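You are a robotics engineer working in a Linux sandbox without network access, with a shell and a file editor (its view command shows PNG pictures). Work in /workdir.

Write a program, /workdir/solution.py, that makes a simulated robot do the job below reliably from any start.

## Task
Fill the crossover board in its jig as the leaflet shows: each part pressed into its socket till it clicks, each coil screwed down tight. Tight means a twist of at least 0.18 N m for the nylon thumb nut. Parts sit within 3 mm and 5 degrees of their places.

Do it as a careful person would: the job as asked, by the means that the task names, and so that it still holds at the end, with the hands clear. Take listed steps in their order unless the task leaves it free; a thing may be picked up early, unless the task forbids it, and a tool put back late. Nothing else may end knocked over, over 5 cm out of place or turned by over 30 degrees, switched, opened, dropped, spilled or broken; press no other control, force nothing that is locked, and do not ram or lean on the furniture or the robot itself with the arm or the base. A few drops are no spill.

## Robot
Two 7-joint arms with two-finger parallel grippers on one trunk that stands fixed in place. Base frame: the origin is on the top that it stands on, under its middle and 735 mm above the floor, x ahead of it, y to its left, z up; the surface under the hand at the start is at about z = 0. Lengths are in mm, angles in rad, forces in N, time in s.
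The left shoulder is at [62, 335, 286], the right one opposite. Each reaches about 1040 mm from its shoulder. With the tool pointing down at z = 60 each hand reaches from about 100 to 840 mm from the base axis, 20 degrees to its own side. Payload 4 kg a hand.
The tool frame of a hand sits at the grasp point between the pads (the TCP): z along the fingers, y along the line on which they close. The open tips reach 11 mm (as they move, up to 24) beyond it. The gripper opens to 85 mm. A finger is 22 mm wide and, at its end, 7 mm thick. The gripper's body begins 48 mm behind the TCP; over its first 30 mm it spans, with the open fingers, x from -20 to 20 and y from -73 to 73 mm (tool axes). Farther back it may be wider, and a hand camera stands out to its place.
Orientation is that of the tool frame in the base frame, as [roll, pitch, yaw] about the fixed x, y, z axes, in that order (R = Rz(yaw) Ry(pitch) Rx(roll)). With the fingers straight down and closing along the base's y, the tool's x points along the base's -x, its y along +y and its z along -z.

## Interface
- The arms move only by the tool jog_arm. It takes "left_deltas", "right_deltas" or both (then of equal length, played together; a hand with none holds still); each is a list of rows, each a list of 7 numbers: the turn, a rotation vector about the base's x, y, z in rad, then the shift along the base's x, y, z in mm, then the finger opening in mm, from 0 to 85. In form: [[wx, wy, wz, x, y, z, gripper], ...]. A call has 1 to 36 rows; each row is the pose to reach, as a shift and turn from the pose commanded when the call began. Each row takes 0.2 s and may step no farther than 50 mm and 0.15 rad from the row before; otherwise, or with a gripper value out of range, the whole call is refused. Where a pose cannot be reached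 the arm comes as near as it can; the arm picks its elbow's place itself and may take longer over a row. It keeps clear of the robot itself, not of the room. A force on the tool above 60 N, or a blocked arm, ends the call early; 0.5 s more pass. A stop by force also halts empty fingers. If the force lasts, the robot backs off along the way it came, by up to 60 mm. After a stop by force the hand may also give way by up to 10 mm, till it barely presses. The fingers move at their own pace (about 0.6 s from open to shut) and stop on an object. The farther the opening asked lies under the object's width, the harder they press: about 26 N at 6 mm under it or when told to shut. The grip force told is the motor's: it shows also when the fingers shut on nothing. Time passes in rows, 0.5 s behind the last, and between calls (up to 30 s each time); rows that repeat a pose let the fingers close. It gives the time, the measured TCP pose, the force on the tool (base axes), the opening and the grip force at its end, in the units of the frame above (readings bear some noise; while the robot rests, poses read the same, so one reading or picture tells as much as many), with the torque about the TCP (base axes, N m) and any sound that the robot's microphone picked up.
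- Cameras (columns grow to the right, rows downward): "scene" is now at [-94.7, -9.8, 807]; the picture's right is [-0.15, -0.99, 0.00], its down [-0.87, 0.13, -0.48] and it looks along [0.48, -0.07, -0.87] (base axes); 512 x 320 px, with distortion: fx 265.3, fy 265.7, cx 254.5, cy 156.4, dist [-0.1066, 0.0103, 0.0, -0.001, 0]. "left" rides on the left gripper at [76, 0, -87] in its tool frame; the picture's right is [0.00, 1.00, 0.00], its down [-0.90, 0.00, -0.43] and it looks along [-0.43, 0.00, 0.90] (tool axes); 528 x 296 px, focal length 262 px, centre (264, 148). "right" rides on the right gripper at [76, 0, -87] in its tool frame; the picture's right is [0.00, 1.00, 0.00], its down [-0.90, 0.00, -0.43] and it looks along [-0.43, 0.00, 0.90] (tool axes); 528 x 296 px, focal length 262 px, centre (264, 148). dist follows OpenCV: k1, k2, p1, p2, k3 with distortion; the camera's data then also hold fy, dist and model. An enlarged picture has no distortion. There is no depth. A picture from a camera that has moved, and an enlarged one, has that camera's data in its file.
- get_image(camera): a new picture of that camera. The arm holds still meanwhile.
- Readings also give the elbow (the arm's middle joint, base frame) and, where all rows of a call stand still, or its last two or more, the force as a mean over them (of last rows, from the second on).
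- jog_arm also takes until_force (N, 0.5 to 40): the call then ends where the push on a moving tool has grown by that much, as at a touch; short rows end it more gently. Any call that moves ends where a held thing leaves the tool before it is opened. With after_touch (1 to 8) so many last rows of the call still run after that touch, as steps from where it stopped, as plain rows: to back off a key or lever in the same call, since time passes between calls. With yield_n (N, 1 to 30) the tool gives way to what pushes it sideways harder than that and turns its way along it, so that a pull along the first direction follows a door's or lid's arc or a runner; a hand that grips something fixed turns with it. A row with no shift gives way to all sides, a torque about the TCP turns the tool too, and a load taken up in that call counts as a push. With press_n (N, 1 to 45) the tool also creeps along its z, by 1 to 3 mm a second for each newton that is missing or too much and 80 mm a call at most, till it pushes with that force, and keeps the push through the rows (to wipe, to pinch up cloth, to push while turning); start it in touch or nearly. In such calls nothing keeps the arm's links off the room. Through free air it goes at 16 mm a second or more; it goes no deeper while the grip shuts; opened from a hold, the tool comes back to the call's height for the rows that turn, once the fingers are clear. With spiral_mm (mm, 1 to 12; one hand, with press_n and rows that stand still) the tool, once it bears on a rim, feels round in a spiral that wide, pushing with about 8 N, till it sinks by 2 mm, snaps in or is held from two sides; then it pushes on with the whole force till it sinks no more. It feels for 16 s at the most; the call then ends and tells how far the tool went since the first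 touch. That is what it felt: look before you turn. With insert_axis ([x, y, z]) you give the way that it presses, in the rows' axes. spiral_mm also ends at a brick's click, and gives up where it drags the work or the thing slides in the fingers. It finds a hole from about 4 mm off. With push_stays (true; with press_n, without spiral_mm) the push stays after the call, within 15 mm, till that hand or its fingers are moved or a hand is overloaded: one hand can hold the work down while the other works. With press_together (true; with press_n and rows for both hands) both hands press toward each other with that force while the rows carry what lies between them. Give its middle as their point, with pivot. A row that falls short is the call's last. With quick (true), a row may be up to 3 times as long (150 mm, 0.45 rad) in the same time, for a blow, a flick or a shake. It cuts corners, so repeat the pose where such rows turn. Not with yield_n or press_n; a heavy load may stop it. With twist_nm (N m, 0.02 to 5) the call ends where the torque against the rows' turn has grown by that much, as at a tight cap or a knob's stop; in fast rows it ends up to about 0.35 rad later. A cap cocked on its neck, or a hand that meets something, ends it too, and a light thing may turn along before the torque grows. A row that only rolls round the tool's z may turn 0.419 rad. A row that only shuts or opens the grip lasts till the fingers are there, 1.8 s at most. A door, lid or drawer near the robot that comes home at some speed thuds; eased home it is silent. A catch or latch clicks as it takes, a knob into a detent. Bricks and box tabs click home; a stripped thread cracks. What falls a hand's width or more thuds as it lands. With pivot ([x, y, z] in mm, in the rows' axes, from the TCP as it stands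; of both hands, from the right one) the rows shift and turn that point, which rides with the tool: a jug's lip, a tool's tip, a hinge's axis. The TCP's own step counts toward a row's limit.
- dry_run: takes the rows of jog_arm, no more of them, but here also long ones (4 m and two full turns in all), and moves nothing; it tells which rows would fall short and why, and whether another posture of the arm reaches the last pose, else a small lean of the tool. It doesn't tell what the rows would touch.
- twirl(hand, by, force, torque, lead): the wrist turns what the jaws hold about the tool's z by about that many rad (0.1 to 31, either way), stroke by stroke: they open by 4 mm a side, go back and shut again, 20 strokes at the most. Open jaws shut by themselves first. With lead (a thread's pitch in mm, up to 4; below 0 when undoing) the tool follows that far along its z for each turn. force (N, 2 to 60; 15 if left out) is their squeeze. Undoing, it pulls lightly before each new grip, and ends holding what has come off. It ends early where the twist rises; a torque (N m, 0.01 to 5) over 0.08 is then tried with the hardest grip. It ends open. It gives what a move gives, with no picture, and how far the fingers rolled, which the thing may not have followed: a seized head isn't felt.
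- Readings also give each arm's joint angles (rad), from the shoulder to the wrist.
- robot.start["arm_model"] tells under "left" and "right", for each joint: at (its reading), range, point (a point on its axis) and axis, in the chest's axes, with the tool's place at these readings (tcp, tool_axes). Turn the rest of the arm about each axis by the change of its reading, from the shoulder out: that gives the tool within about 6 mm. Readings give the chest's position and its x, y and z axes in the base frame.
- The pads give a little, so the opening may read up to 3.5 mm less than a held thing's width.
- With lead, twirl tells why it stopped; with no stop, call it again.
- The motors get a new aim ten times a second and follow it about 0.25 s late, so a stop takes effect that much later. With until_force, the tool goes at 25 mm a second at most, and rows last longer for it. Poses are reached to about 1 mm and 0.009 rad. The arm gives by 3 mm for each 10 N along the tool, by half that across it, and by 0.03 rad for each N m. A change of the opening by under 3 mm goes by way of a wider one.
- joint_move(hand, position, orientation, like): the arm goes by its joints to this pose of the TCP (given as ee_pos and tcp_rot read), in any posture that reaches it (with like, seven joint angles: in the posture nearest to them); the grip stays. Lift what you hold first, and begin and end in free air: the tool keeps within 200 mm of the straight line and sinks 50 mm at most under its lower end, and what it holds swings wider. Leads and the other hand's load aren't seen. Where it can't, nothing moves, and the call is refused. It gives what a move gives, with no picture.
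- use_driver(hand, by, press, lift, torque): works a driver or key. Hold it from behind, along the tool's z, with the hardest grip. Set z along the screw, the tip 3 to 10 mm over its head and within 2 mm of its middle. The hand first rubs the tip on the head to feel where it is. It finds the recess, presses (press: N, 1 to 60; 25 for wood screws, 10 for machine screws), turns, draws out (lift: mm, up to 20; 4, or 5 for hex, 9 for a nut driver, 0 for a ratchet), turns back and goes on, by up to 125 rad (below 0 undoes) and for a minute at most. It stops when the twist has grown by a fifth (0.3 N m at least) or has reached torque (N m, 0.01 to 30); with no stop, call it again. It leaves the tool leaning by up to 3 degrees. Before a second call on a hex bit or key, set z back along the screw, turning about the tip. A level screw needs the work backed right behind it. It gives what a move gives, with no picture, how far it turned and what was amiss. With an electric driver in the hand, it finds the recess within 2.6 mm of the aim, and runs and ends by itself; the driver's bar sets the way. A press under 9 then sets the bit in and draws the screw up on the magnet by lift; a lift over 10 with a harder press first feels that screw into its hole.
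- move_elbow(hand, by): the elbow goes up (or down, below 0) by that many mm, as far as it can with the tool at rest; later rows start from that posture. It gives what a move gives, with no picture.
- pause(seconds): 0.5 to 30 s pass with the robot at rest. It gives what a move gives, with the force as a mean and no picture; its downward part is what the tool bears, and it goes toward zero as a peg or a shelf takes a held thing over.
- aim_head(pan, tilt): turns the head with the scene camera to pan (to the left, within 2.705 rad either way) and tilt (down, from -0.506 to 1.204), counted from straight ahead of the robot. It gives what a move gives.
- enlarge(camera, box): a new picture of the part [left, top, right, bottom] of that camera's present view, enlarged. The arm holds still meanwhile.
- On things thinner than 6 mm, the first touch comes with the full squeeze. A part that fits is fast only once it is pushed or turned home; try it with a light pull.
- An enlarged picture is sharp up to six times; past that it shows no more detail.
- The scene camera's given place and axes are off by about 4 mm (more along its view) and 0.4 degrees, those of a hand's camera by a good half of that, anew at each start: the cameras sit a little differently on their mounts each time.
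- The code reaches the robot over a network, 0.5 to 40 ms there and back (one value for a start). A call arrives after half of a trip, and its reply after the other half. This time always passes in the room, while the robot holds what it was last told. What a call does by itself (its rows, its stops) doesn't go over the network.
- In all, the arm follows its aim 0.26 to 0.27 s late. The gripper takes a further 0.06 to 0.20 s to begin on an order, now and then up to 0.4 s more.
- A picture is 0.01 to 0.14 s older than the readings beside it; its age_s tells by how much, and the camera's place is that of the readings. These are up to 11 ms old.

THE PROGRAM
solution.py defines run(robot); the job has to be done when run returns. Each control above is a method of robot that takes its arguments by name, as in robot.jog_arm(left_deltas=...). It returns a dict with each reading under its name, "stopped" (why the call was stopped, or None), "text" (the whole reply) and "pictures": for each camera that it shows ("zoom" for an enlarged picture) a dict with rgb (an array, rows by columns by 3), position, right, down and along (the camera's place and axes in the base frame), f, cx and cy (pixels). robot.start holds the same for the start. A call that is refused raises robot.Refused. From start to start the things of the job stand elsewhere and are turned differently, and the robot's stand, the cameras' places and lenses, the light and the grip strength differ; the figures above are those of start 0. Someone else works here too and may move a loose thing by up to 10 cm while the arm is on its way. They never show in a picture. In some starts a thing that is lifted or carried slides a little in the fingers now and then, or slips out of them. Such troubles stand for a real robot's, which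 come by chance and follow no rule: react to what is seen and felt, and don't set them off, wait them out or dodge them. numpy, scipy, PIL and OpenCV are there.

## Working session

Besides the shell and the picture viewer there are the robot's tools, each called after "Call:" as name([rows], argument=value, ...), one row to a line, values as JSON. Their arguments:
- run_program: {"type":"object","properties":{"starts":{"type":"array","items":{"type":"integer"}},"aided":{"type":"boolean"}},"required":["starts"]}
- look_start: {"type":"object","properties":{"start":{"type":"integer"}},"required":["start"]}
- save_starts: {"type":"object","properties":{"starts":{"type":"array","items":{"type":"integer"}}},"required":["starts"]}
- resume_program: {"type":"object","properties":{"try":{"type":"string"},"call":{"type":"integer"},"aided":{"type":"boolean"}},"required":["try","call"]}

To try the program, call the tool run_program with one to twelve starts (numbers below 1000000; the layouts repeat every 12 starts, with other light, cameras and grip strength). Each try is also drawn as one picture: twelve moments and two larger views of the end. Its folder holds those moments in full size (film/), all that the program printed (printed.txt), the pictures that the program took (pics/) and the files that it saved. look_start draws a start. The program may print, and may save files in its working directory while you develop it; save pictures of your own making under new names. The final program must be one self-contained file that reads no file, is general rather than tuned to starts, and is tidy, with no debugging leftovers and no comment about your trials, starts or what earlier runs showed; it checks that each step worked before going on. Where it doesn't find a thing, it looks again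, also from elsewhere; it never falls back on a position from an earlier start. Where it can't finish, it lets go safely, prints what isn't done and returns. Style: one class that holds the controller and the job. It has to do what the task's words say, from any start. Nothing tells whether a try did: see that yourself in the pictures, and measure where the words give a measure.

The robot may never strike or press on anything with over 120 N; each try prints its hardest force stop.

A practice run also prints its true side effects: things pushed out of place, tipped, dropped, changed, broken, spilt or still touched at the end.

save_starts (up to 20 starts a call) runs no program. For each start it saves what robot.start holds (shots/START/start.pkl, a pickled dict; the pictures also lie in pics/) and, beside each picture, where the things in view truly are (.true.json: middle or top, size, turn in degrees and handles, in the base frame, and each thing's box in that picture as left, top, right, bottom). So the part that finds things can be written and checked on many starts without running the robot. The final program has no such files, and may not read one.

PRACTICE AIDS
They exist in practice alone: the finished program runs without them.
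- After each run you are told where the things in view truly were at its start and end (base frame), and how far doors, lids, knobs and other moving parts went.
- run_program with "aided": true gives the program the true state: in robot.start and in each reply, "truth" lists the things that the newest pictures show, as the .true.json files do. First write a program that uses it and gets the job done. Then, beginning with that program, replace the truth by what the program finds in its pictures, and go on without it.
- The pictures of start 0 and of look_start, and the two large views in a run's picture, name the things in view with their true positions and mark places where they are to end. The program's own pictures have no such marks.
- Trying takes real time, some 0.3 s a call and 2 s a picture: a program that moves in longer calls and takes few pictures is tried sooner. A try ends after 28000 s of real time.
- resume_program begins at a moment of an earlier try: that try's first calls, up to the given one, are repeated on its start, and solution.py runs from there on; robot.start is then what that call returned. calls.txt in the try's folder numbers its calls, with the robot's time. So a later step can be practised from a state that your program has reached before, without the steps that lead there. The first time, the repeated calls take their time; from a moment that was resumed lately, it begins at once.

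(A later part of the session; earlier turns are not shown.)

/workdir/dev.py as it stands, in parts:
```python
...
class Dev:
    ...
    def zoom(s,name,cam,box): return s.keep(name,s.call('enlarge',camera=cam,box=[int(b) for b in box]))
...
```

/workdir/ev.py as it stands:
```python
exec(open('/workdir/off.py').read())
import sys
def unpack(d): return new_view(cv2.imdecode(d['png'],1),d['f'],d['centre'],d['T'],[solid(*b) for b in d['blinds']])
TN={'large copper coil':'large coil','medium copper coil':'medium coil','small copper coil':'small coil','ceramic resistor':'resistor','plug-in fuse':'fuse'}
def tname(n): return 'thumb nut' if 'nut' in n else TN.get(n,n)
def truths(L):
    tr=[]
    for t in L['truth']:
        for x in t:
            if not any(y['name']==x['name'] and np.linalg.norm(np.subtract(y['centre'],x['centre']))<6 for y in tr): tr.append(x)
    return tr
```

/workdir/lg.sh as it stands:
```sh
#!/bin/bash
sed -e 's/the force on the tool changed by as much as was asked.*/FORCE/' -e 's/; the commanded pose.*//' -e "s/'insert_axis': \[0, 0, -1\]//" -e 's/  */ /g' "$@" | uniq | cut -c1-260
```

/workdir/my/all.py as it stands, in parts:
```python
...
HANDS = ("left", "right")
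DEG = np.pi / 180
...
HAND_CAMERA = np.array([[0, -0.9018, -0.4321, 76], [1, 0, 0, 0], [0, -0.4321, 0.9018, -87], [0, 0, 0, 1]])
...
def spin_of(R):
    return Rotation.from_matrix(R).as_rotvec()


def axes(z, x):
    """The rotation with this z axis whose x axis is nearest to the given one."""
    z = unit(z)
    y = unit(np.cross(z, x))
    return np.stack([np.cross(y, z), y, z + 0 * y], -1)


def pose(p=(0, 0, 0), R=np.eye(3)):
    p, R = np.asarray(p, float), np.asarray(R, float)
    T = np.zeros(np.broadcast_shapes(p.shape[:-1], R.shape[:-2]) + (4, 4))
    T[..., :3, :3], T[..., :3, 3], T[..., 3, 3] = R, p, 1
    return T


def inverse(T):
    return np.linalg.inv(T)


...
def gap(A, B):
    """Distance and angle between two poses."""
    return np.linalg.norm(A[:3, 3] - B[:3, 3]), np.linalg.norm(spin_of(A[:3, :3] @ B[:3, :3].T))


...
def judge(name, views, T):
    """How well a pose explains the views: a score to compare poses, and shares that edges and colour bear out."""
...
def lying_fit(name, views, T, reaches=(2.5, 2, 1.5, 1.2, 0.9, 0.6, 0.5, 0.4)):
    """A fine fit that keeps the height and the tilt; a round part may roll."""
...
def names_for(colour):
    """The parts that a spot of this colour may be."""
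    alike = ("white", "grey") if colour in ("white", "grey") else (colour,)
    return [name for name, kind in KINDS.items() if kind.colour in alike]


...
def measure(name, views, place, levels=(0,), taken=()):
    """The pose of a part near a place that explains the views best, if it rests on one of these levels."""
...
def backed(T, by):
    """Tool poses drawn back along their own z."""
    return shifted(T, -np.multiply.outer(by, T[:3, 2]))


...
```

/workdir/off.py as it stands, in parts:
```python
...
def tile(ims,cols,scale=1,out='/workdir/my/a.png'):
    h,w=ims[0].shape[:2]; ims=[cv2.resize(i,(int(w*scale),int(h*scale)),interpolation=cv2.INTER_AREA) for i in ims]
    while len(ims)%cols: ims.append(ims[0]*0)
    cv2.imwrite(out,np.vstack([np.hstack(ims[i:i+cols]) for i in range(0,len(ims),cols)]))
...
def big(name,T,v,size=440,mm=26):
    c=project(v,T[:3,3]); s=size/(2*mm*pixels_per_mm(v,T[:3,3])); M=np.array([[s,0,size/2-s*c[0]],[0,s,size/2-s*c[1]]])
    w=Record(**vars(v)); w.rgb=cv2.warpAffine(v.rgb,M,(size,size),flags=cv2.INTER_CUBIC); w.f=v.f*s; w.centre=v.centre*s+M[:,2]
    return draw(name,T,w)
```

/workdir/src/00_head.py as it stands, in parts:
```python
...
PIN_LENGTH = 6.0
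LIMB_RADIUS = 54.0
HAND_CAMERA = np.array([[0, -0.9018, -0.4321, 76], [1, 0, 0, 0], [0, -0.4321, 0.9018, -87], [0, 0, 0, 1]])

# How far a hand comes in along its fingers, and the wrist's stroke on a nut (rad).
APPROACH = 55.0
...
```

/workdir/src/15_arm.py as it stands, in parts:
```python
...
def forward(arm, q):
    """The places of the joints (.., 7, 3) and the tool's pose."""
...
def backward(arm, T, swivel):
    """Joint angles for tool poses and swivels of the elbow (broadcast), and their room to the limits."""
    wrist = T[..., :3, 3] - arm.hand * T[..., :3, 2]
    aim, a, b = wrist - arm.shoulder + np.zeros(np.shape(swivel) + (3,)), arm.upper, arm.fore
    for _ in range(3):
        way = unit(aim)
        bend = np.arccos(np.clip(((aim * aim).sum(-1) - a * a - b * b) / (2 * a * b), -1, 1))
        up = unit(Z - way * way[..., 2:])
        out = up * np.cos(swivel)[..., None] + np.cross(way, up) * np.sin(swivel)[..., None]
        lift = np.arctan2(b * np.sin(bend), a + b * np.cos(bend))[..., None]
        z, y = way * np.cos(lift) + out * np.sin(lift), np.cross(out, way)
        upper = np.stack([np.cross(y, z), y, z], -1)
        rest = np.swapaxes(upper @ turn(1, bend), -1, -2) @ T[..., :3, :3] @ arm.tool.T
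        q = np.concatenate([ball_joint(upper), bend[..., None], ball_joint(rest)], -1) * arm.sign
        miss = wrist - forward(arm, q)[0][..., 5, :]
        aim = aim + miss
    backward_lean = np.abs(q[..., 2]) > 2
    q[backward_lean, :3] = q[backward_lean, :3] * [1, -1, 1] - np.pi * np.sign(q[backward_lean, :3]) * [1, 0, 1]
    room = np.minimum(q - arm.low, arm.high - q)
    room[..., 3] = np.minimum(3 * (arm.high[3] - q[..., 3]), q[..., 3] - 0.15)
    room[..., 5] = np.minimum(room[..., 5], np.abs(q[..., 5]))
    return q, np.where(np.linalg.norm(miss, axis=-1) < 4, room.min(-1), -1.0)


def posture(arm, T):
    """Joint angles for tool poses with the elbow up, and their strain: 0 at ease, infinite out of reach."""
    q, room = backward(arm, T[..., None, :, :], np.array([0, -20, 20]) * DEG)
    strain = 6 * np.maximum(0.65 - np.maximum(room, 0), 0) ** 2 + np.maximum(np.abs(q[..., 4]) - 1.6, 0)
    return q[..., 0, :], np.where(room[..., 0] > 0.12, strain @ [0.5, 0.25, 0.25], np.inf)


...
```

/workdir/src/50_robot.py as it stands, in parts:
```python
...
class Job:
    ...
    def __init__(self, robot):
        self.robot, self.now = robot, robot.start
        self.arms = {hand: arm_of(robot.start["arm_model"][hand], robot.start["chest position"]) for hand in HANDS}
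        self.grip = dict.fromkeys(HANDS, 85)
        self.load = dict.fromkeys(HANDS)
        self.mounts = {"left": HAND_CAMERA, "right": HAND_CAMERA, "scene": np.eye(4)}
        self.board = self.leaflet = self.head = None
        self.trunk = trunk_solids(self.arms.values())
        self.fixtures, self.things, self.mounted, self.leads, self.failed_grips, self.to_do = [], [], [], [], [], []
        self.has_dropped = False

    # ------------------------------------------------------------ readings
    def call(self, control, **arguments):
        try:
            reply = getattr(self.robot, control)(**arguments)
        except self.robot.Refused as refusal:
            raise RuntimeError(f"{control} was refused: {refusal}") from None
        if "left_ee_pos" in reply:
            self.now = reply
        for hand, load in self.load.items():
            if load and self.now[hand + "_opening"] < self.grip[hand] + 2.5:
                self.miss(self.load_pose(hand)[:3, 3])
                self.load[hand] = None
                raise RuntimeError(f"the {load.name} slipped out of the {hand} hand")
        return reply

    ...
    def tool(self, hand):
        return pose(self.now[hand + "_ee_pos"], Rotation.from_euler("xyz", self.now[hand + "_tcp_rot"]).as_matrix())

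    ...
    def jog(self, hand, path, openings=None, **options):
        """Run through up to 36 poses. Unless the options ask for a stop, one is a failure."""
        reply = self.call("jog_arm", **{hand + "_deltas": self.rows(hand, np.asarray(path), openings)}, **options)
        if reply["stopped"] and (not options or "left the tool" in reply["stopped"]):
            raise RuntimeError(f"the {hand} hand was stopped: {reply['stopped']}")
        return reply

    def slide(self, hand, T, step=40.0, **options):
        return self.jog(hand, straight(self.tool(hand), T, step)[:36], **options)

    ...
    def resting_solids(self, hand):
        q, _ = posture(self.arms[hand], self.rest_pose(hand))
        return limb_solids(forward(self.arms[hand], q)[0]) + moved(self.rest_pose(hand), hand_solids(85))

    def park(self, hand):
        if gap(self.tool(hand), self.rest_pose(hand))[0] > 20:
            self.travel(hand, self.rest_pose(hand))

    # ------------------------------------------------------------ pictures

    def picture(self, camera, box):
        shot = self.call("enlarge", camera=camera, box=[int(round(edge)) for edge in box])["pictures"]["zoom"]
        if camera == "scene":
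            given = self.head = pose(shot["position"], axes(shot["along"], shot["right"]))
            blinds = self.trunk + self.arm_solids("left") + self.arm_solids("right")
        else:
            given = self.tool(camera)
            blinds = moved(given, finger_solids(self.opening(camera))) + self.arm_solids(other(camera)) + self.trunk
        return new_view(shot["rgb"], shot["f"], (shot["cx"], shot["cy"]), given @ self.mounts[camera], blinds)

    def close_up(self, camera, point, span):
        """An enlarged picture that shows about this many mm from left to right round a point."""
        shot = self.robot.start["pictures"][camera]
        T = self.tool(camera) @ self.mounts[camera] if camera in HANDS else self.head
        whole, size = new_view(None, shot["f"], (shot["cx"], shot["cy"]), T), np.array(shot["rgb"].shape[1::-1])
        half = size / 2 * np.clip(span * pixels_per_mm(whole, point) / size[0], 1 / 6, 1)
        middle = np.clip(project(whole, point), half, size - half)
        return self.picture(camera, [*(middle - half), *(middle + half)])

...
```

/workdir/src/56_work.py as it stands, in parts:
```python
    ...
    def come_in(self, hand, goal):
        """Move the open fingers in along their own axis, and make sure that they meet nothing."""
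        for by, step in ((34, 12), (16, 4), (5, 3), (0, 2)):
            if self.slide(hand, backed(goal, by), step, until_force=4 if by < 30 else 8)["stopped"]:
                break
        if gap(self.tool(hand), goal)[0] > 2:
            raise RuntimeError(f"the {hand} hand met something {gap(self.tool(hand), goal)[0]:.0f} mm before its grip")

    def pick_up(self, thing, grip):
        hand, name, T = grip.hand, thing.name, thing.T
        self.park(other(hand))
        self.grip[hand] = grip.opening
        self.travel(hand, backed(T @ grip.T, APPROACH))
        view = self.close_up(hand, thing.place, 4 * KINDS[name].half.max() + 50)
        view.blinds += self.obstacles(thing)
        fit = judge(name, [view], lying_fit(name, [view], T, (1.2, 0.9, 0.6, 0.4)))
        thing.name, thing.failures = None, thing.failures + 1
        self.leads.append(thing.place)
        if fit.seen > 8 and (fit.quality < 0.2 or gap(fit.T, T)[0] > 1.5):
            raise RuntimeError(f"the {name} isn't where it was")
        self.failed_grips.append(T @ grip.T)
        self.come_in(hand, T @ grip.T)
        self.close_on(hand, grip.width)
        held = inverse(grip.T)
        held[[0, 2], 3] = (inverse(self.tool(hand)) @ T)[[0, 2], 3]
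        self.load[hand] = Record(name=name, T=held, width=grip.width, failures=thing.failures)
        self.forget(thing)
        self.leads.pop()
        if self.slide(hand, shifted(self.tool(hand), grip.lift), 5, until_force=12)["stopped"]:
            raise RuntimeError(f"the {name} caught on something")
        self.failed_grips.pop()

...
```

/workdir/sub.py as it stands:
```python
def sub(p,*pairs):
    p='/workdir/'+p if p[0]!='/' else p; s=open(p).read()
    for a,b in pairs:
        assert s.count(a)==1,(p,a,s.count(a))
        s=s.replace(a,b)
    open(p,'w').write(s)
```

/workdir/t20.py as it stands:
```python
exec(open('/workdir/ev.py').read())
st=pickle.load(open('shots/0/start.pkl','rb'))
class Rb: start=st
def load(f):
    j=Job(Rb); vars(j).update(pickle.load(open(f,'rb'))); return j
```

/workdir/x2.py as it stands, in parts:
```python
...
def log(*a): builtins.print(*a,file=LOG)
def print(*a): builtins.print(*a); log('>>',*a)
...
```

```bash
cd /workdir && sed -n '236,246p;312,334p' runs/015_start26/log.txt | bash lg.sh | cut -c1-220; echo; sed -n '170,192p' runs/015_start32/log.txt | bash lg.sh | cut -c1-240; grep -h "pick blue" runs/015_start*/log.txt | sed 's/  */ /g' | cut -c1-150
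```

```text
 height d[-0.16 0.09 4.66] r[0.43 0.09 0.18] [-0.3, -0.3, -0.3]
 1789 #941 jog_arm left {'press_n': 16, } F[-2.9, 2.7, 11.5] p[313.4, -195.4, 55.5] op18.0 ['heard: snap']
 stands_out -0.7159087270077293 ERR[-0.13 -0.07 -0.3 ]
1791 #944 real2718 INSTALL blue capacitor [315. -6. 38.]
 1798 examine grey [174. 213. 10.] [0] []
 1798 #950 pick blue capacitor left [151. 233. 10.] c1.5 tilt36 play5 X grip[ 2.72 -16.61 -18.6 ] z[-0.13 0.78 0.61]
 in left d[-2.39 0.22 1.86] r[-0.1 -0.21 0.15]
 ['install', 'fetch', 'pick_up', 'pick_up', 'come_in', 'come_in']
>> Trouble at 1815 s: the left hand met something 3 mm before its grip.
 1821 scan [151. 233. 10.] [('grey', [178.0, 219.0])]
1821 #964 real2753 INSTALL blue capacitor [315. -6. 38.]
 in right d[ 0.34 1.14 -0.03] r[-0. 0.08 0.03]
 closed right 21.0 21.1 34.7 [0.7, -0.4, -0.6]
 2193 set_aside right grey terminal block
 2201 #1196 jog_arm right {'until_force': 4} F[-0.9, 0.2, -0.2] p[403.9, 182.8, 27.3] op21.1 ["stopped in row 16 (right hand): FORCE
 at [410.1 179.87 7. ]
 2203 #1198 pick grey terminal block right [151. -79. 7.] c2.8 tilt12 play5 X grip[ -0. 20.17 -16.55] z[ 0. -0.98 0.21]
 in right d[-0.93 -1.8 -0.78] r[0.12 0.08 0.12]
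 ['install', 'fetch', 'pick_up', 'pick_up', 'come_in', 'come_in']
>> Trouble at 2222 s: the right hand met something 2 mm before its grip.
 2227 scan [151. -79. 7.] []
2227 #1212 real3425 INSTALL grey terminal block [ 267. -142. 29.]
 2233 examine grey [151. -79. 7.] [0] ['grey terminal block q0.55 s68 c0.74 w124 [151. -79.9 7. ] up[-0. 1. -0.]']
 2233 #1218 pick grey terminal block left [151. -80. 7.] c3.2 tilt0 play5 X grip[ 0. 18.38 -13.5 ] z[ 0. -1. 0.]
 in left d[ 0.82 -1.73 0.68] r[ 0.03 -0.11 -0.07]
 ['install', 'fetch', 'pick_up', 'pick_up', 'come_in', 'come_in']
>> Trouble at 2272 s: the left hand met something 2 mm before its grip.
 2287 scan [151. -80. 7.] [('coil', [418.0, -298.0])]
2287 #1237 real3489 INSTALL grey terminal block [ 267. -142. 29.]
 2298 examine grey [410. 180. 7.] [0] ['grey terminal block q0.46 s59 c0.67 w128 [410.9 176.8 7. ] up[-0. 1. 0.]']
 2298 #1245 pick grey terminal block right [411. 177. 7.] c2.5 tilt0 play5 X grip[ 0. 18.39 -13.5 ] z[-0. -1. -0.]
 ['install', 'fetch', 'pick_up', 'pick_up']
>> Trouble at 2327 s: the grey terminal block isn't where it was.
2327 #1250 real3537 INSTALL grey terminal block [ 267. -230. 29.]

 1193 #614 jog_arm left {'press_n': 16, } F[-2.1, 5.0, 16.7] p[317.2, -132.4, 54.2] op18.1 []
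 stands_out -0.8370480598727781 ERR[-0.94 1.03 -0.29]
1196 #617 real1832 INSTALL yellow capacitor [ 315. -246. 35.]
 1202 examine yellow [161. 230. 10.] [0] ['yellow capacitor q0.72 s101 c0.97 w142 [158.3 227.2 9. ] up[ 0. 1. -0.]']
 1202 #623 pick yellow capacitor right [158. 227. 9.] c0.1 tilt0 play5 X grip[ 0. 15.65 -0. ] z[ 0. -1. 0.]
 ['install', 'fetch', 'pick_up', 'pick_up']
>> Trouble at 1225 s: the yellow capacitor isn't where it was.
 1238 scan [158. 227. 9.] [('yellow', [92.0, 243.0]), ('grey', [116.0, 276.0])]
1238 #636 real1881 INSTALL yellow capacitor [ 315. -246. 35.]
 1244 examine yellow [158. 227. 9.] [0] []
 1250 examine yellow [ 92. 243. 10.] [0] ['yellow capacitor q0.71 s102 c0.98 w144 [ 93. 241.2 9. ] up[-0. 1. -0.]']
 1256 examine grey [116. 276. 10.] [0] []
 1256 #654 pick yellow capacitor left [ 93. 241. 9.] c4.0 tilt36 play5 Z grip[21.99 17.5 -3. ] z[-0.59 -0.81 0. ]
 in left d[-0.07 -0.1 -0.44] r[-0.1 -0.1 0.14]
 closed left 34.0 34.0 25.5 [-0.5, -0.6, -0.1]
 ['install', 'fetch', 'make_room', 'pick_up', 'pick_up', 'slide', 'jog', 'call', 'call']
>> Trouble at 1276 s: the yellow capacitor slipped out of the left hand.
 1276 #665 jog_arm left {} F[0.9, 0.2, -1.0] p[101.7, 220.3, 71.6] op24.8 ['stopped in row 1 (left hand): the held thing left the tool
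>> Trouble at 1276 s: the left hand was stopped: stopped in row 1 (left hand): the held thing left the tool
1276 #665 real1927 INSTALL blue capacitor [315. -56. 38.]
 1282 examine blue [84. 79. 10.] [0] ['blue capacitor q0.71 s97 c0.93 w137 [84.7 77.6 10. ] up[ 0.1 1. -0. ]']
 1282 #671 pick blue capacitor right [85. 78. 10.] c1.6 tilt12 play5 X grip[ 2.49 16.98 -6.76] z[-0.14 -0.97 0.21]
 in right d[0.44 0.53 0.1 ] r[-0.15 0.31 0.28]
 1372 #729 pick blue capacitor left [ 145. -210. 10.] c1.8 tilt12 play5 X grip[-0.56 17.19 -4.01] z[ 0.03 -0.98 -0.21]
 1471 #793 pick blue capacitor right [ 293. -327. 17.] c2.1 tilt36 play5 X grip[-10.62 11.42 -6.79] z[ 0.67 -0.72 0.14]
 1530 #823 pick blue capacitor right [ 292. -327. 17.] c2.0 tilt36 play5 Y grip[-11.81 10.03 -6.7 ] z[ 0.75 -0.64 0.14]
 1591 #853 pick blue capacitor right [ 293. -327. 17.] c2.0 tilt36 play5 X grip[-10.71 11.19 -6.81] z[ 0.68 -0.71 0.14]
 1472 #780 pick blue capacitor left [555. 51. 10.] c2.9 tilt12 play5 Z grip[ 3.84 15.43 -3. ] z[-0.59 -0.81 -0. ]
 1516 #801 pick blue capacitor right [422. 62. 10.] c1.6 tilt0 play5 Y grip[14.05 -6.37 -4.5 ] z[-0.91 0.41 0. ]
 1620 #866 pick blue capacitor left [ 292. -331. 10.] c1.9 tilt15 play5 X grip[ 4.14 19.77 -12.06] z[-0.2 -0.98 0. ]
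 1798 #950 pick blue capacitor left [151. 233. 10.] c1.5 tilt36 play5 X grip[ 2.72 -16.61 -18.6 ] z[-0.13 0.78 0.61]
 1835 #976 pick blue capacitor right [151. 232. 10.] c1.6 tiltnan play5 X grip[-2.63 15.19 -4.55] z[ 0.17 -0.99 0. ]
 1933 #1036 pick blue capacitor right [ 257. -537. 10.] c1.7 tilt12 play5 X grip[-7.66 15.33 -4.22] z[ 0.44 -0.88 -0.2 ]
 1252 #668 pick blue capacitor right [ 316. -595. 10.] c1.6 tilt12 play5 X grip[ 2.67 -16.97 -4.11] z[-0.15 0.97 -0.2 ]
 1344 #721 pick blue capacitor right [313. 343. 10.] c2.2 tilt19 play5 X grip[ 9.66 -19.7 -3.27] z[-0.43 0.88 -0.2 ]
 1523 #807 pick blue capacitor right [ 42. -492. 10.] c1.0 tilt24 play5 X grip[ 0.66 -17.57 -18.09] z[-0.03 0.91 0.42]
 1610 #867 pick blue capacitor right [ 445. -152. 10.] c1.7 tilt12 play5 X grip[ 1.05 17.17 -6.74] z[-0.06 -0.98 0.21]
 1256 #700 pick blue capacitor right [ 362. -393. 10.] c1.9 tilt12 play5 X grip[-10.15 14. -6.41] z[ 0.58 -0.79 0.19]
 1339 #751 pick blue capacitor right [354. 288. 10.] c1.7 tilt0 play5 X grip[ -0.07 -15.43 -4.61] z[0. 1. 0.01]
 1448 #809 pick blue capacitor right [423. 86. 10.] c1.5 tilt0 play5 X grip[ 5.92 -14.16 -4.89] z[-0.39 0.92 0.03]
 1554 #865 pick blue capacitor right [399. 52. 10.] c1.5 tilt12 play5 Y grip[15.1 8.14 -6.83] z[-0.86 -0.46 0.21]
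 1444 #735 pick blue capacitor left [ 149. -498. 10.] c2.0 tilt36 play5 X grip[ 2.55 17.09 -14.46] z[-0.12 -0.8 0.59]
 1522 #787 pick blue capacitor right [121. 78. 10.] c1.6 tilt12 play5 X grip[ 1.66 17.14 -3.83] z[-0.09 -0.97 -0.22]
 1282 #671 pick blue capacitor right [85. 78. 10.] c1.6 tilt12 play5 X grip[ 2.49 16.98 -6.76] z[-0.14 -0.97 0.21]
 1377 #725 pick blue capacitor right [ 452. -412. 10.] c3.1 tilt19 play5 X grip[ 4.5 21.51 -7.73] z[-0.2 -0.96 0.21]
 1410 #720 pick blue capacitor right [163. 226. 10.] c1.5 tilt12 play5 X grip[ 0.72 17.07 -4.45] z[-0.04 -0.98 -0.18]
 1492 #772 pick blue capacitor right [ 301. -494. 10.] c1.7 tilt12 play5 X grip[ 1.01 -17.19 -8.21] z[-0.06 0.98 0.21]
```

```bash
cd /workdir && python - <<'E'
from sub import sub
sub('src/15_arm.py',
('''        miss = wrist - forward(arm, q)[0][..., 5, :]
        aim = aim + miss
    backward_lean = np.abs(q[..., 2]) > 2
    q[backward_lean, :3] = q[backward_lean, :3] * [1, -1, 1] - np.pi * np.sign(q[backward_lean, :3]) * [1, 0, 1]
    room = np.minimum(q - arm.low, arm.high - q)
''','''        leans_back = np.abs(q[..., 2]) > 2
        q[leans_back, :3] = q[leans_back, :3] * [1, -1, 1] - np.pi * np.sign(q[leans_back, :3]) * [1, 0, 1]
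        miss = wrist - forward(arm, q)[0][..., 5, :]
        aim = aim + miss
    room = np.minimum(q - arm.low, arm.high - q)
'''),
('''    return q[..., 0, :], np.where(room[..., 0] > 0.12, strain @ [0.5, 0.25, 0.25], np.inf)
''','''    return q[..., 0, :], np.where((room[..., 0] > 0.12) & (q[..., 0, 0] < POLE_BEARING), strain @ [0.5, 0.25, 0.25], np.inf)
'''))
sub('src/00_head.py',('''LIMB_RADIUS = 54.0
''','''LIMB_RADIUS = 54.0
# Turned farther inward than this, an arm would reach round the pole that carries the head.
POLE_BEARING = 1.9
'''))
E
cat sh.py; ls runs/015_start*/*pick.pkl
```

```text
# python sh.py cols size files... : draw dumps (green = fit, blue = prior)
exec(open('/workdir/ev.py').read())
cols,size=int(sys.argv[1]),int(sys.argv[2]); ims=[]
def big2(name,Ts,v,size,mm):
    T=Ts[0]; c=project(v,T[:3,3]); s=size/(2*mm*pixels_per_mm(v,T[:3,3])); M=np.array([[s,0,size/2-s*c[0]],[0,s,size/2-s*c[1]]])
    w=Record(**vars(v)); w.rgb=cv2.warpAffine(v.rgb,M,(size,size),flags=cv2.INTER_CUBIC); w.f=v.f*s; w.centre=v.centre*s+M[:,2]
    im=w.rgb[:,:,::-1].copy()
    for T,col in list(zip(Ts,((0,255,0),(255,80,0))))[::-1]:
        if name:
            o=outline(name,T,w,w.blinds)
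            for p,k in zip(o.pixels,o.weight):
                if k>0: cv2.circle(im,(int(round(p[0]*8)),int(round(p[1]*8))),9,col,-1,cv2.LINE_AA,3)
    return im
if __name__=='__main__':
  for f in sys.argv[3:]:
    d=pickle.load(open(f,'rb'))
    if 'fits' in d: d['name'],d['T']=(d['fits'][0]['name'],d['fits'][0]['T']) if d['fits'] else (None,pose(d['spot']['place']))
    for v in d['views']:
        ims.append(label(big2(d['name'],[d[k] for k in('T','prior') if k in d],unpack(v),size,KINDS[d['name']].half.max()*1.25+10 if d['name'] else 35),f.split('start')[-1][:-4]))
  tile(ims,cols)
runs/015_start24/d1501.5_pick.pkl
runs/015_start24/d1563.6_pick.pkl
runs/015_start24/d1619.9_pick.pkl
runs/015_start26/d1814.7_pick.pkl
runs/015_start26/d2222.5_pick.pkl
runs/015_start26/d2271.7_pick.pkl
runs/015_start26/d2327.4_pick.pkl
runs/015_start27/d0138.1_pick.pkl
runs/015_start29/d0099.8_pick.pkl
runs/015_start29/d1366.6_pick.pkl
runs/015_start30/d0141.7_pick.pkl
runs/015_start32/d1224.9_pick.pkl
runs/015_start32/d1275.6_pick.pkl
runs/015_start33/d1216.2_pick.pkl
```

```bash
cd /workdir && export OMP_NUM_THREADS=1 && python sh.py 4 330 runs/015_start24/d1501.5_pick.pkl runs/015_start26/d2327.4_pick.pkl runs/015_start30/d0141.7_pick.pkl runs/015_start29/d0099.8_pick.pkl runs/015_start26/d2297*exam.pkl runs/015_start26/d2298*exam.pkl runs/015_start32/d1790.6_exam.pkl 2>&1 | tail -3; ls runs/015_start26/d229*
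```

```text
    d=pickle.load(open(f,'rb'))
                  ~~~~^^^^^^^^
FileNotFoundError: [Errno 2] No such file or directory: 'runs/015_start26/d2297*exam.pkl'
runs/015_start26/d2298.3_exam.pkl
```

```bash
cd /workdir && export OMP_NUM_THREADS=1 && python sh.py 4 330 runs/015_start24/d1501.5_pick.pkl runs/015_start26/d2327.4_pick.pkl runs/015_start30/d0141.7_pick.pkl runs/015_start29/d0099.8_pick.pkl runs/015_start26/d2298*exam.pkl runs/015_start32/d1790.6_exam.pkl 2>&1 | tail -3
```

```text
(no output)
```

View /workdir/my/a.png

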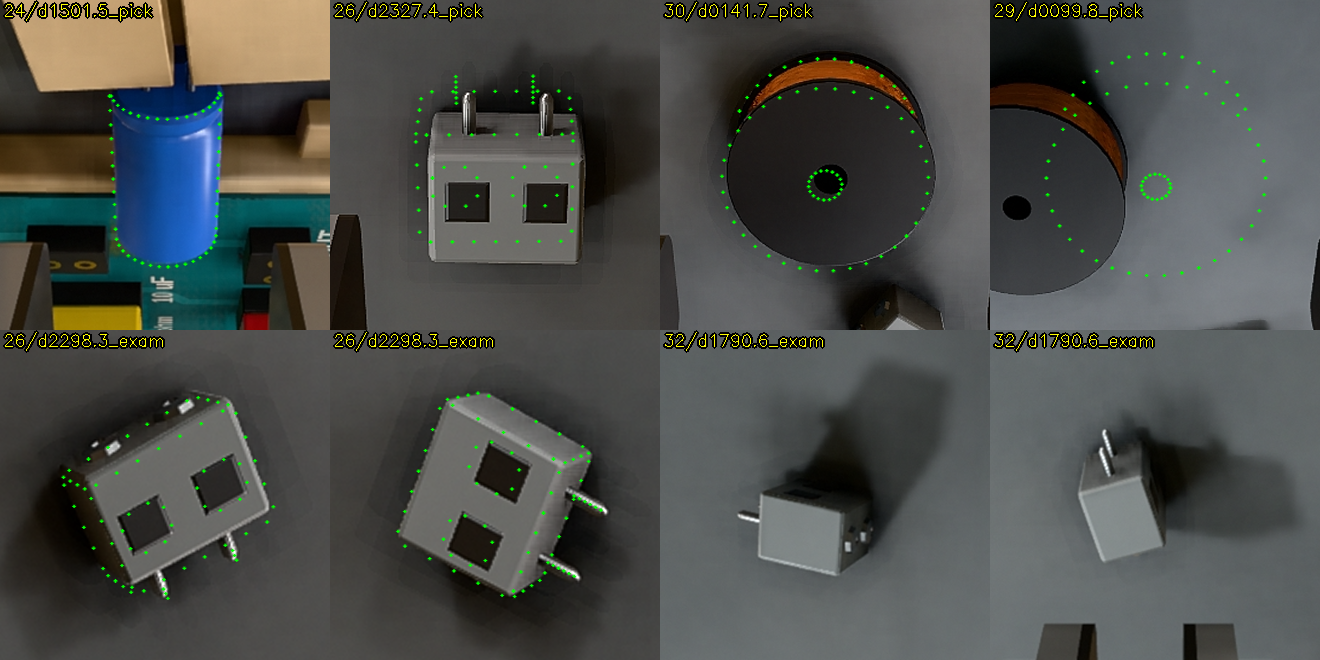

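```bash
cd /workdir && export OMP_NUM_THREADS=1 && cat > t27.py <<'E'
exec(open('/workdir/ev.py').read())
e=pickle.load(open('runs/015_start26/d2298.3_exam.pkl','rb')); p=pickle.load(open('runs/015_start26/d2327.4_pick.pkl','rb'))
V=[unpack(v) for v in e['views']+p['views']]; n=p['name']; T=p['T']
for d in (e,p): print([(t['name'],t['centre'],t.get('turn')) for t in d['truth'] if 'grey' in t['name']])
print(T[:3,3],T[:3,2])
for vs in ([0],[1],[2],[0,1],[1,2],[0,1,2]):
    v=[V[i] for i in vs]; f=measure(n,v,T[:3,3]); print(vs,f.T[:3,3],f.T[:3,2],round(f.quality,2),round(f.score))
e=pickle.load(open('runs/015_start32/d1790.6_exam.pkl','rb')); V=[unpack(v) for v in e['views']]
print(e['spot'],e['levels'],[(t['name'],t['centre'],t.get('turn')) for t in e['truth'] if 'grey' in t['name']])
for n in names_for('grey'):
    f=measure(n,V,e['spot']['place'],e['levels']); print(n,f.T[:3,3],f.T[2,:3],round(f.quality,2),round(f.score),round(f.colour,2),f.seen)
    if 'grey' in n: tile([big(n,f.T,v) for v in V],2)
E
python t27.py
```

```text
[('grey terminal block', [153.0, -78.0, 7.0], None), ('grey terminal block', [410.0, 178.0, 7.0], None)]
[('grey terminal block', [153.0, -78.0, 7.0], None), ('grey terminal block', [410.0, 178.0, 7.0], None)]
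[410.87 176.83   6.99] [ 0.88 -0.48  0.  ]
[0] [411.78 176.41   7.  ] [ 0.88 -0.48  0.  ] 0.46 28
[1] [410.44 176.58   7.  ] [ 0.86 -0.51  0.  ] 0.62 42
[2] [414.54 176.41   7.  ] [ 0.86 -0.51  0.  ] 0.58 37
[0, 1] [410.86 176.83   6.99] [ 0.88 -0.48  0.  ] 0.46 59
[1, 2] [410.81 177.08   6.98] [ 0.87 -0.5   0.  ] 0.3 39
[0, 1, 2] [411.47 176.7    7.  ] [ 0.87 -0.49  0.  ] 0.3 57
{'name': None, 'colour': 'grey', 'place': array([137.64,  -0.85,  10.  ]), 'strength': -0.04323577880859375, 'failures': 0} [0] [('grey terminal block', [267.0, -192.0, 26.0], None), ('grey terminal block', [132.0, -6.0, 11.0], None)]
thumb nut [136.29  -5.6    7.  ] [-0. -0.  1.] 0.08 10 0.07 132.62628848674308
resistor [132.83  -6.42  15.  ] [-1. -0.  0.] 0.06 6 0.05 107.7730614933865
grey terminal block [134.47  -7.32  10.5 ] [-1. -0. -0.] 0.35 32 0.43 93.8341313922636
```

```bash
cd /workdir && ls runs/015_start26 | head -3; ls runs/015_start26/pics | wc -l; ls runs/015_start26/pics | tail -12; tail -22 runs/015_start26/calls.txt | head -5 | cut -c1-200; grep -n "^ *12[34][0-9]" runs/015_start26/calls.txt | cut -c1-160; cat runs/015_start26/pics/$(ls runs/015_start26/pics | grep json | tail -1) | tr -d ' \n' | cut -c1-700; grep -n "enlarge" dev.py x1.py | head
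```

```text
calls.txt
d0120.1_held.pkl
d0131.9_seat.pkl
614
978_zoom.json
978_zoom.png
979_zoom.json
979_zoom.png
989_zoom.json
989_zoom.png
991_zoom.json
991_zoom.png
992_zoom.json
992_zoom.png
997_zoom.json
997_zoom.png
1286 2388.6 s jog_arm
1287 2388.7 s dry_run
1288 2393.6 s jog_arm
1289 2393.6 s enlarge
1290 2394.8 s jog_arm
1230:1230 2274.9 s dry_run
1231:1231 2281.4 s jog_arm
1232:1232 2281.5 s dry_run
1233:1233 2286.6 s jog_arm
1234:1234 2286.6 s enlarge
1235:1235 2286.7 s enlarge
1236:1236 2286.7 s enlarge
1237:1237 2286.7 s enlarge
1238:1238 2287.1 s dry_run
1239:1239 2292.3 s jog_arm
1240:1240 2292.3 s dry_run
1241:1241 2296.7 s jog_arm
1242:1242 2296.7 s enlarge
1243:1243 2296.8 s dry_run
1244:1244 2298.3 s jog_arm
1245:1245 2298.3 s enlarge
1246:1246 2314.6 s dry_run
1247:1247 2319.7 s jog_arm
1248:1248 2319.8 s dry_run
1249:1249 2327.4 s jog_arm
{"position":[386.2,-196.6,184.7],"right":[-0.005,-0.9999,0.0134],"down":[-0.9041,0.0102,0.4271],"along":[-0.4272,-0.01,-0.9041],"f":690.9,"cx":264.0,"cy":37.1,"age_s":0.094}
dev.py:36:    def zoom(s,name,cam,box): return s.keep(name,s.call('enlarge',camera=cam,box=[int(b) for b in box]))
```

```bash
cd /workdir && export OMP_NUM_THREADS=1 && cat > t28.py <<'E'
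# my camera pose (dump) against the picture's own given pose
exec(open('/workdir/ev.py').read())
import re,os
run=sys.argv[1]
G=[]
for f in glob.glob(run+'/pics/*zoom.json'):
    d=json.load(open(f)); G.append((int(os.path.basename(f).split('_')[0]),d))
out=[]
for f in sorted(glob.glob(run+'/d*.pkl')):
    d=pickle.load(open(f,'rb'))
    for v in d['views']:
        c=[(np.linalg.norm(np.array(g['position'])-v['T'][:3,3]),n,g) for n,g in G if abs(g['f']-v['f'])<.2 and abs(g['cx']-v['centre'][0])<.2 and abs(g['cy']-v['centre'][1])<.2]
        if not c: continue
        _,n,g=min(c,key=lambda x:x[0]); T=pose(g['position'],axes(g['along'],g['right'])); D=inverse(T)@v['T']
        out.append((n,os.path.basename(f),D[:3,3],spin_of(D[:3,:3])/DEG,g['age_s']))
for o in out[int(sys.argv[2]):]: print(*o)
E
python t28.py runs/015_start26 -32
```

```text
1135 d2004.3_hover.pkl [ 0.78 -0.77 -6.09] [-0.17 -0.13  0.06] 0.108
1145 d2023.1_seat.pkl [ 0.84 -0.85 -6.46] [-0.12 -0.17  0.1 ] 0.112
1168 d2065.9_held.pkl [ 0.95 -0.37 -5.99] [ 0.01 -0.06 -0.02] 0.09
1169 d2065.9_held.pkl [-0.37  1.    1.41] [ 0.1  -0.1   0.12] 0.094
1179 d2077.8_held.pkl [-0.33  0.78  1.22] [ 0.06 -0.14  0.11] 0.119
1181 d2077.8_held.pkl [-0.44  1.3   1.33] [ 0.05 -0.18  0.09] 0.115
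1182 d2077.8_held.pkl [ 1.4  -0.38 -5.85] [-0.01 -0.13  0.04] 0.094
1187 d2087.7_hover.pkl [ 0.62 -1.   -6.09] [-0.11 -0.16  0.12] 0.101
1196 d2098.2_seat.pkl [ 0.6  -0.75 -5.86] [-0.11 -0.21 -0.01] 0.112
1219 d2135.8_held.pkl [ 1.62 -0.73 -5.8 ] [-0.03 -0.17  0.06] 0.094
1220 d2135.8_held.pkl [-0.27  1.02  1.39] [ 0.11 -0.08  0.13] 0.109
1231 d2147.9_held.pkl [-0.14  1.28  1.27] [ 0.02 -0.2   0.16] 0.111
1233 d2147.9_held.pkl [-0.22  1.28  1.55] [ 0.08 -0.08  0.22] 0.107
1234 d2147.9_held.pkl [ 1.29 -0.64 -5.62] [-0.06 -0.09  0.04] 0.11
1239 d2158.1_hover.pkl [ 0.79 -0.86 -6.06] [-0.09 -0.12  0.1 ] 0.097
1248 d2168.1_seat.pkl [ 0.71 -0.85 -6.29] [-0.17 -0.14  0.04] 0.121
1267 d2222.5_pick.pkl [-0.83  1.58  0.72] [ 0.13 -0.14  0.14] 0.106
1281 d2233.3_exam.pkl [0.25 0.99 0.25] [ 0.12 -0.16  0.27] 0.099
1284 d2233.3_exam.pkl [0.56 1.61 0.48] [ 0.06 -0.11  0.19] 0.112
1291 d2271.7_pick.pkl [ 0.76 -0.48 -6.24] [-0.02 -0.16  0.06] 0.12
1309 d2298.3_exam.pkl [ 0.94 -0.89 -5.73] [-0.14 -0.21  0.03] 0.117
1312 d2298.3_exam.pkl [ 0.54 -1.25 -6.32] [-0.16 -0.14  0.09] 0.108
1317 d2327.4_pick.pkl [0.25 1.17 0.44] [ 0.12 -0.08  0.15] 0.117
1320 d2332.4_exam.pkl [-0.13  1.33  0.46] [-0.01  0.02  0.19] 0.119
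1323 d2332.4_exam.pkl [0.35 1.83 0.72] [ 0.05 -0.04  0.19] 0.112
1337 d2369.2_held.pkl [ 1.9  -0.48 -5.6 ] [ 0.03 -0.2   0.09] 0.092
1338 d2369.2_held.pkl [0.38 1.85 1.52] [ 0.04 -0.05  0.14] 0.096
1349 d2382.5_held.pkl [0.39 1.6  1.58] [ 0.03 -0.11  0.18] 0.099
1351 d2382.5_held.pkl [0.1  1.91 1.49] [ 0.06 -0.02  0.19] 0.11
1352 d2382.5_held.pkl [ 1.56 -0.68 -6.03] [-0.05 -0.22  0.09] 0.113
1357 d2393.6_hover.pkl [ 0.8  -1.04 -6.08] [-0.14 -0.23  0.06] 0.112
1366 d2404.3_seat.pkl [ 0.83 -0.58 -6.26] [-0.06 -0.17  0.04] 0.104
```

```bash
cd /workdir && export OMP_NUM_THREADS=1 && cat src/27_scene.py | sed -n '/^def find_rings/,/^def find_leaflet/p' | head -75; cat > t29.py <<'E'
exec(open('/workdir/t20.py').read())
import re
for r in sorted(glob.glob(sys.argv[1])):
    s=sorted(glob.glob(r+'/state*.pkl'))
    if not s: continue
    j=load(s[0]); o=[]
    for h in HANDS:
        D=inverse(HAND_CAMERA)@j.mounts[h]; o.append(f"{h[0]} {D[:3,3].round(1)} {(spin_of(D[:3,:3])/DEG).round(1)}")
    E=np.array([[float(x) for x in m.split()] for l in open(r+'/log.txt') if 'stands_out' in l for m in re.findall(r'ERR\[(.*?)\]',l)]).reshape(-1,3)
    H=np.array([[float(x) for x in m.split()] for l in open(r+'/log.txt') if 'held' in l for m in re.findall(r'ERR\[(.*?)\]',l)]).reshape(-1,3)
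    print(r[-2:],*o,'board z',j.board[2,3].round(1),'seat',np.median(E,0).round(1),'held',np.median(H,0).round(1),np.median(np.abs(H),0).round(1))
E
python t29.py 'runs/015_start*' 2>/dev/null
```

```text
def find_rings(view, board):
    """The pixels of the sockets' gold rings, near where the board's rough pose puts them; nan if not seen."""
    rings, scale, corner = ring_places(), 4, np.array([-90, -160])
    grid = np.stack(np.meshgrid(*(c + np.arange(n * scale) / scale for c, n in zip(corner, (140, 320))), [0]), -1)
    points = placed(board, grid.reshape(-1, 3)).reshape(grid.shape[:2] + (3,))
    gold = cv2.remap(view.rgb @ np.float32([0.5, 0.5, -0.7]), project(view, points).astype(np.float32), None, cv2.INTER_CUBIC)
    radius = np.hypot(*np.meshgrid(*[np.arange(-13, 14) / scale] * 2))
    match = cv2.matchTemplate(gold, np.float32(np.exp(-((radius - 1.9) / 0.7) ** 2)), cv2.TM_CCOEFF_NORMED)
    match = np.pad(match, 13)
    loose, reach, best = cv2.dilate(np.maximum(match, 0) ** 2, np.ones((7, 7))), 22 * scale, (0, None)
    for angle in np.arange(-3, 3.1, 0.5) * DEG:
        at = np.rint(((rings @ turn(2, angle).T)[:, :2] - corner) * scale).astype(int)
        total = sum(loose[v - reach:v + reach, u - reach:u + reach] for u, v in at)
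        _, score, _, shift = cv2.minMaxLoc(cv2.blur(total, (5, 5)))
        best = max(best, (score, at + shift - reach), key=lambda pair: pair[0])
    pixels = np.full((len(rings), 2), np.nan)
    for k, (u, v) in enumerate(best[1] if best[0] > 4 else ()):
        _, score, _, (i, j) = cv2.minMaxLoc(match[v - 7:v + 8, u - 7:u + 8])
        if score > 0.6 and 0 < min(i, j) and max(i, j) < 14:
            u, v = u + i - 7, v + j - 7
            fine = [(a - c) / (2 * (a + c - 2 * b)) for a, b, c in (match[v, u - 1:u + 2], match[v - 1:v + 2, u])]
            pixels[k] = project(view, placed(board, [np.r_[corner + np.add((u, v), fine) / scale, 0]]))[0]
    pixels[hidden(view.blinds, placed(board, rings), view.T[:3, 3], 4)] = np.nan
    return pixels


def nudged(T, v):
    """A pose shifted by v[:3] and turned by v[3:] thousandths of a rad, in its own frame."""
    return T @ pose(v[:3], spin(v[3:] / 1000))


def calibrate(sightings, board):
    """The board's pose and how each camera is off its given place, from sightings (camera, view, ring pixels)."""
    cameras, rings = sorted({camera for camera, _, _ in sightings}), ring_places()
    board = pose(np.r_[board[:2, 3], SOCKET_LEVEL], board[:3, :3])
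    spread = np.vstack([[30, 30, 0.15, 1, 1, 50]] + [[3, 3, 3, 5, 5, 5]] * len(cameras) + [[0.12] * 3 + [0.5] * 3] * len(sightings))

    def misses(x):
        x, result = x.reshape(-1, 6), [x / spread.ravel()]
        points = placed(nudged(board, x[0]), rings)
        for (camera, view, pixels), jitter in zip(sightings, x[1 + len(cameras):]):
            T = nudged(nudged(view.T, x[1 + cameras.index(camera)]), jitter)
            result.append(np.nan_to_num(project(Record(T=T, f=view.f, centre=view.centre), points) - pixels).ravel() / 0.08)
        return np.concatenate(result)

    x = np.zeros(spread.size)
    for loss in ("linear", "soft_l1"):
        x = least_squares(misses, x, loss=loss, f_scale=2, x_scale=spread.ravel(), ftol=1e-4).x
    x = x.reshape(-1, 6)
    return nudged(board, x[0]), {camera: nudged(np.eye(4), v) for camera, v in zip(cameras, x[1:])}
24 l [-0.2  1.   4.4] [0.1 0.2 0. ] r [ 1.9 -2.7  4.7] [ 0.  -0.2 -0. ] board z 20.9 seat [-0.   0.1 -0.1] held [ 0.  -0.1 -0.1] [0.4 0.3 0.4]
25 l [1.3 1.9 1.1] [ 0.2  0.2 -0.2] r [ 0.9 -2.6  1.1] [-0.1  0.   0.1] board z 20.8 seat [ 0.   0.  -0.2] held [ 0.1 -0.2 -0.1] [0.2 0.3 0.3]
26 l [ 0.9 -0.9 -5.1] [ 0.  -0.1  0.1] r [0.  1.9 1. ] [ 0.2 -0.1  0.2] board z 20.7 seat [-0.1 -0.1 -0.3] held [ 0.1 -0.1  0. ] [0.4 0.3 0.5]
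27 l [ 1.4  2.1 -1.2] [ 0.1 -0.3  0.1] r [ 2.7 -1.6  0.6] [ 0.   0.1 -0.2] board z 20.8 seat [ 0.1 -1.  -0.2] held [-0.2  0.4  0.4] [0.2 0.4 0.4]
28 l [-0.  -0.4  1.7] [0.1 0.2 0. ] r [ 0.2  1.2 -0.3] [-0.1  0.1 -0.1] board z 20.8 seat [-0.1 -0.  -0.2] held [ 0.1 -0.   0.1] [0.3 0.4 0.3]
29 l [2.3 1.3 2.2] [-0.2  0.3  0.3] r [ 0.1 -1.1  1.9] [0.2 0.3 0.1] board z 20.8 seat [ 0.1 -0.1 -0.2] held [ 0.1 -0.1  0.3] [0.3 0.4 0.4]
30 l [-0.9  1.4 -3.6] [ 0.1  0.1 -0.4] r [ 0.2 -2.2  5.7] [-0.1  0.1 -0.2] board z 20.8 seat [ 0.1  0.  -0.2] held [0.  0.1 0.1] [0.2 0.4 0.4]
31 l [ 1.   0.2 -0.5] [0.1 0.1 0.3] r [-2.4  1.5 -1. ] [-0.3 -0.2  0. ] board z 20.8 seat [-0.1 -0.  -0.2] held [-0.1  0.  -0.1] [0.2 0.3 0.4]
32 l [ 0.9  3.  -2.4] [-0.2 -0.   0.1] r [ 3.9 -1.3  1.2] [ 0.1 -0.   0.1] board z 20.7 seat [ 0.   1.  -0.3] held [ 0.2  0.2 -0.1] [0.3 0.3 0.3]
33 l [ 4.9 -0.7 -4.2] [ 0.2 -0.   0.1] r [-3.2  1.5 -2.9] [ 0.2 -0.1 -0. ] board z 20.8 seat [ 0.  -0.  -0.2] held [ 0.2 -0.3 -0.2] [0.3 0.4 0.3]
```

```bash
cd /workdir && python - <<'E'
import glob,re,numpy as np
np.set_printoptions(precision=2,suppress=True,linewidth=200)
for r in sorted(glob.glob('runs/015_start*')):
    D=np.array([[float(x) for x in re.search(r'd\[(.*?)\]',l)[1].split()] for l in open(r+'/log.txt') if l.startswith('    in ')])
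    H=np.array([[float(x) for x in re.search(r'd\[(.*?)\]',l)[1].split()] for l in open(r+'/log.txt') if l.startswith('    height')]).reshape(-1,3)
    ages=[__import__('json').load(open(f)).get('age_s',0) for f in glob.glob(r+'/pics/*zoom.json')]
    print(r[-2:],len(D),D.mean(0),D.std(0),np.sort(np.linalg.norm(D,axis=1))[-4:],'height xy',np.median(np.abs(H[:,:2]),0) if len(H) else '', 'age',np.round(np.percentile(ages,[5,95]),2))
E
```

```text
24 34 [-0.14  0.03 -0.1 ] [0.46 0.36 0.47] [1.09 1.09 1.11 1.38] height xy [0.2  0.31] age [0.02 0.05]
25 39 [0.08 0.1  0.06] [0.52 0.47 0.51] [1.33 1.37 1.41 1.45] height xy [0.33 0.29] age [0.02 0.05]
26 38 [ 0.03 -0.13 -0.06] [0.77 0.82 0.66] [1.94 2.03 2.17 3.04] height xy [0.51 0.54] age [0.09 0.12]
27 1 [-0.5  -0.21  0.43] [0. 0. 0.] [0.69] height xy [0.72 0.43] age [0.09 0.12]
28 35 [-0.06 -0.12 -0.11] [0.45 0.55 0.51] [1.22 1.29 1.41 1.52] height xy [0.36 0.43] age [0.02 0.05]
29 36 [0.01 0.11 0.09] [0.58 0.6  0.48] [1.44 1.52 1.61 1.63] height xy [0.21 0.25] age [0.02 0.05]
30 37 [-0.11  0.01  0.04] [0.6  0.6  0.49] [1.34 1.42 1.5  1.68] height xy [0.24 0.26] age [0.1  0.14]
31 35 [-0.01 -0.01 -0.09] [0.47 0.45 0.66] [1.35 1.43 1.61 1.62] height xy [0.35 0.24] age [0.02 0.05]
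32 32 [-0.05 -0.   -0.04] [0.55 0.51 0.48] [1.18 1.18 1.29 1.66] height xy [0.38 0.37] age [0.02 0.05]
33 37 [-0.03 -0.05 -0.08] [0.51 0.36 0.45] [1.01 1.12 1.33 1.41] height xy [0.32 0.22] age [0.02 0.05]
```

```bash
cd /workdir && export OMP_NUM_THREADS=1 && python - <<'E'
from sub import sub
sub('src/50_robot.py',
('''        self.has_dropped = False
''','''        self.has_dropped = self.has_moved = False
'''),
('''        if "left_ee_pos" in reply:
            self.now = reply
        for hand, load in self.load.items():
            if load and self.now[hand + "_opening"] < self.grip[hand] + 2.5:
''','''        if "left_ee_pos" in reply:
            self.now = reply
        self.has_moved = control not in ("pause", "enlarge")
        for hand, load in self.load.items():
            let_slip = hand + "_deltas" in arguments and "left the tool" in (reply.get("stopped") or "")
            if load and (let_slip or self.now[hand + "_opening"] < self.grip[hand] + 2.5):
'''),
('''        if reply["stopped"] and (not options or "left the tool" in reply["stopped"]):
            raise''','''        if "left the tool" in (reply["stopped"] or ""):
            return self.jog(hand, path, openings, **options)
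        if reply["stopped"] and not options:
            raise'''),
('''    def picture(self, camera, box):
''','''    def picture(self, camera, box):
        self.come_to_rest()
'''),
('''        shot = self.robot.start["pictures"][camera]
''','''        self.come_to_rest()
        shot = self.robot.start["pictures"][camera]
'''),
('''    # ------------------------------------------------------------ pictures

''','''    # ------------------------------------------------------------ pictures

    def come_to_rest(self):
        """A picture is a little older than the readings, so the two agree only once the arms stand still."""
        if self.has_moved:
            self.call("pause", seconds=0.5)

'''))
sub('src/50_robot.py',('''        self.come_to_rest()
        shot = self.robot.start["pictures"][camera]
''','''        shot = self.robot.start["pictures"][camera]
'''),('''    def come_to_rest(self):
        """A picture is a little older than the readings, so the two agree only once the arms stand still."""
        if self.has_moved:
            self.call("pause", seconds=0.5)

    def picture(self, camera, box):
        self.come_to_rest()
''','''    def picture(self, camera, box):
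        """An enlarged picture. It is a little older than the readings, so the arms first come to rest."""
        if self.has_moved:
            self.call("pause", seconds=0.5)
'''))
sub('src/56_work.py',
('''        for by, step in ((34, 12), (16, 4), (5, 3), (0, 2)):
            if self.slide(hand, backed(goal, by), step, until_force=4 if by < 30 else 8)["stopped"]:
                break
        if gap(self.tool(hand), goal)[0] > 2:
            raise RuntimeError(f"the {hand} hand met something {gap(self.tool(hand), goal)[0]:.0f} mm before its grip")
''','''        for by, step in ((34, 12), (16, 4), (5, 3), (0, 2), (0, 1), (0, 1), (0, 1)):
            met = self.slide(hand, backed(goal, by), step, until_force=4 if by < 30 else 8)["stopped"]
            distance = gap(self.tool(hand), goal)[0]
            if met or distance < 1.1:
                break
        if distance > (2 if met else 3):
            raise RuntimeError(f"the {hand} hand met something {distance:.0f} mm before its grip")
'''),
('''        fit = judge(name, [view], lying_fit(name, [view], T, (1.2, 0.9, 0.6, 0.4)))
''','''        fit, expected = (judge(name, [view], P) for P in (lying_fit(name, [view], T, (1.2, 0.9, 0.6, 0.4)), T))
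'''),
('''        if fit.seen > 8 and (fit.quality < 0.2 or gap(fit.T, T)[0] > 1.5):
''','''        if fit.seen > 8 and expected.quality < 0.3 and (fit.quality < 0.2 or gap(fit.T, T)[0] > 1.5):
'''))
E
python t27.py >/dev/null
```

```text
(no output)
```

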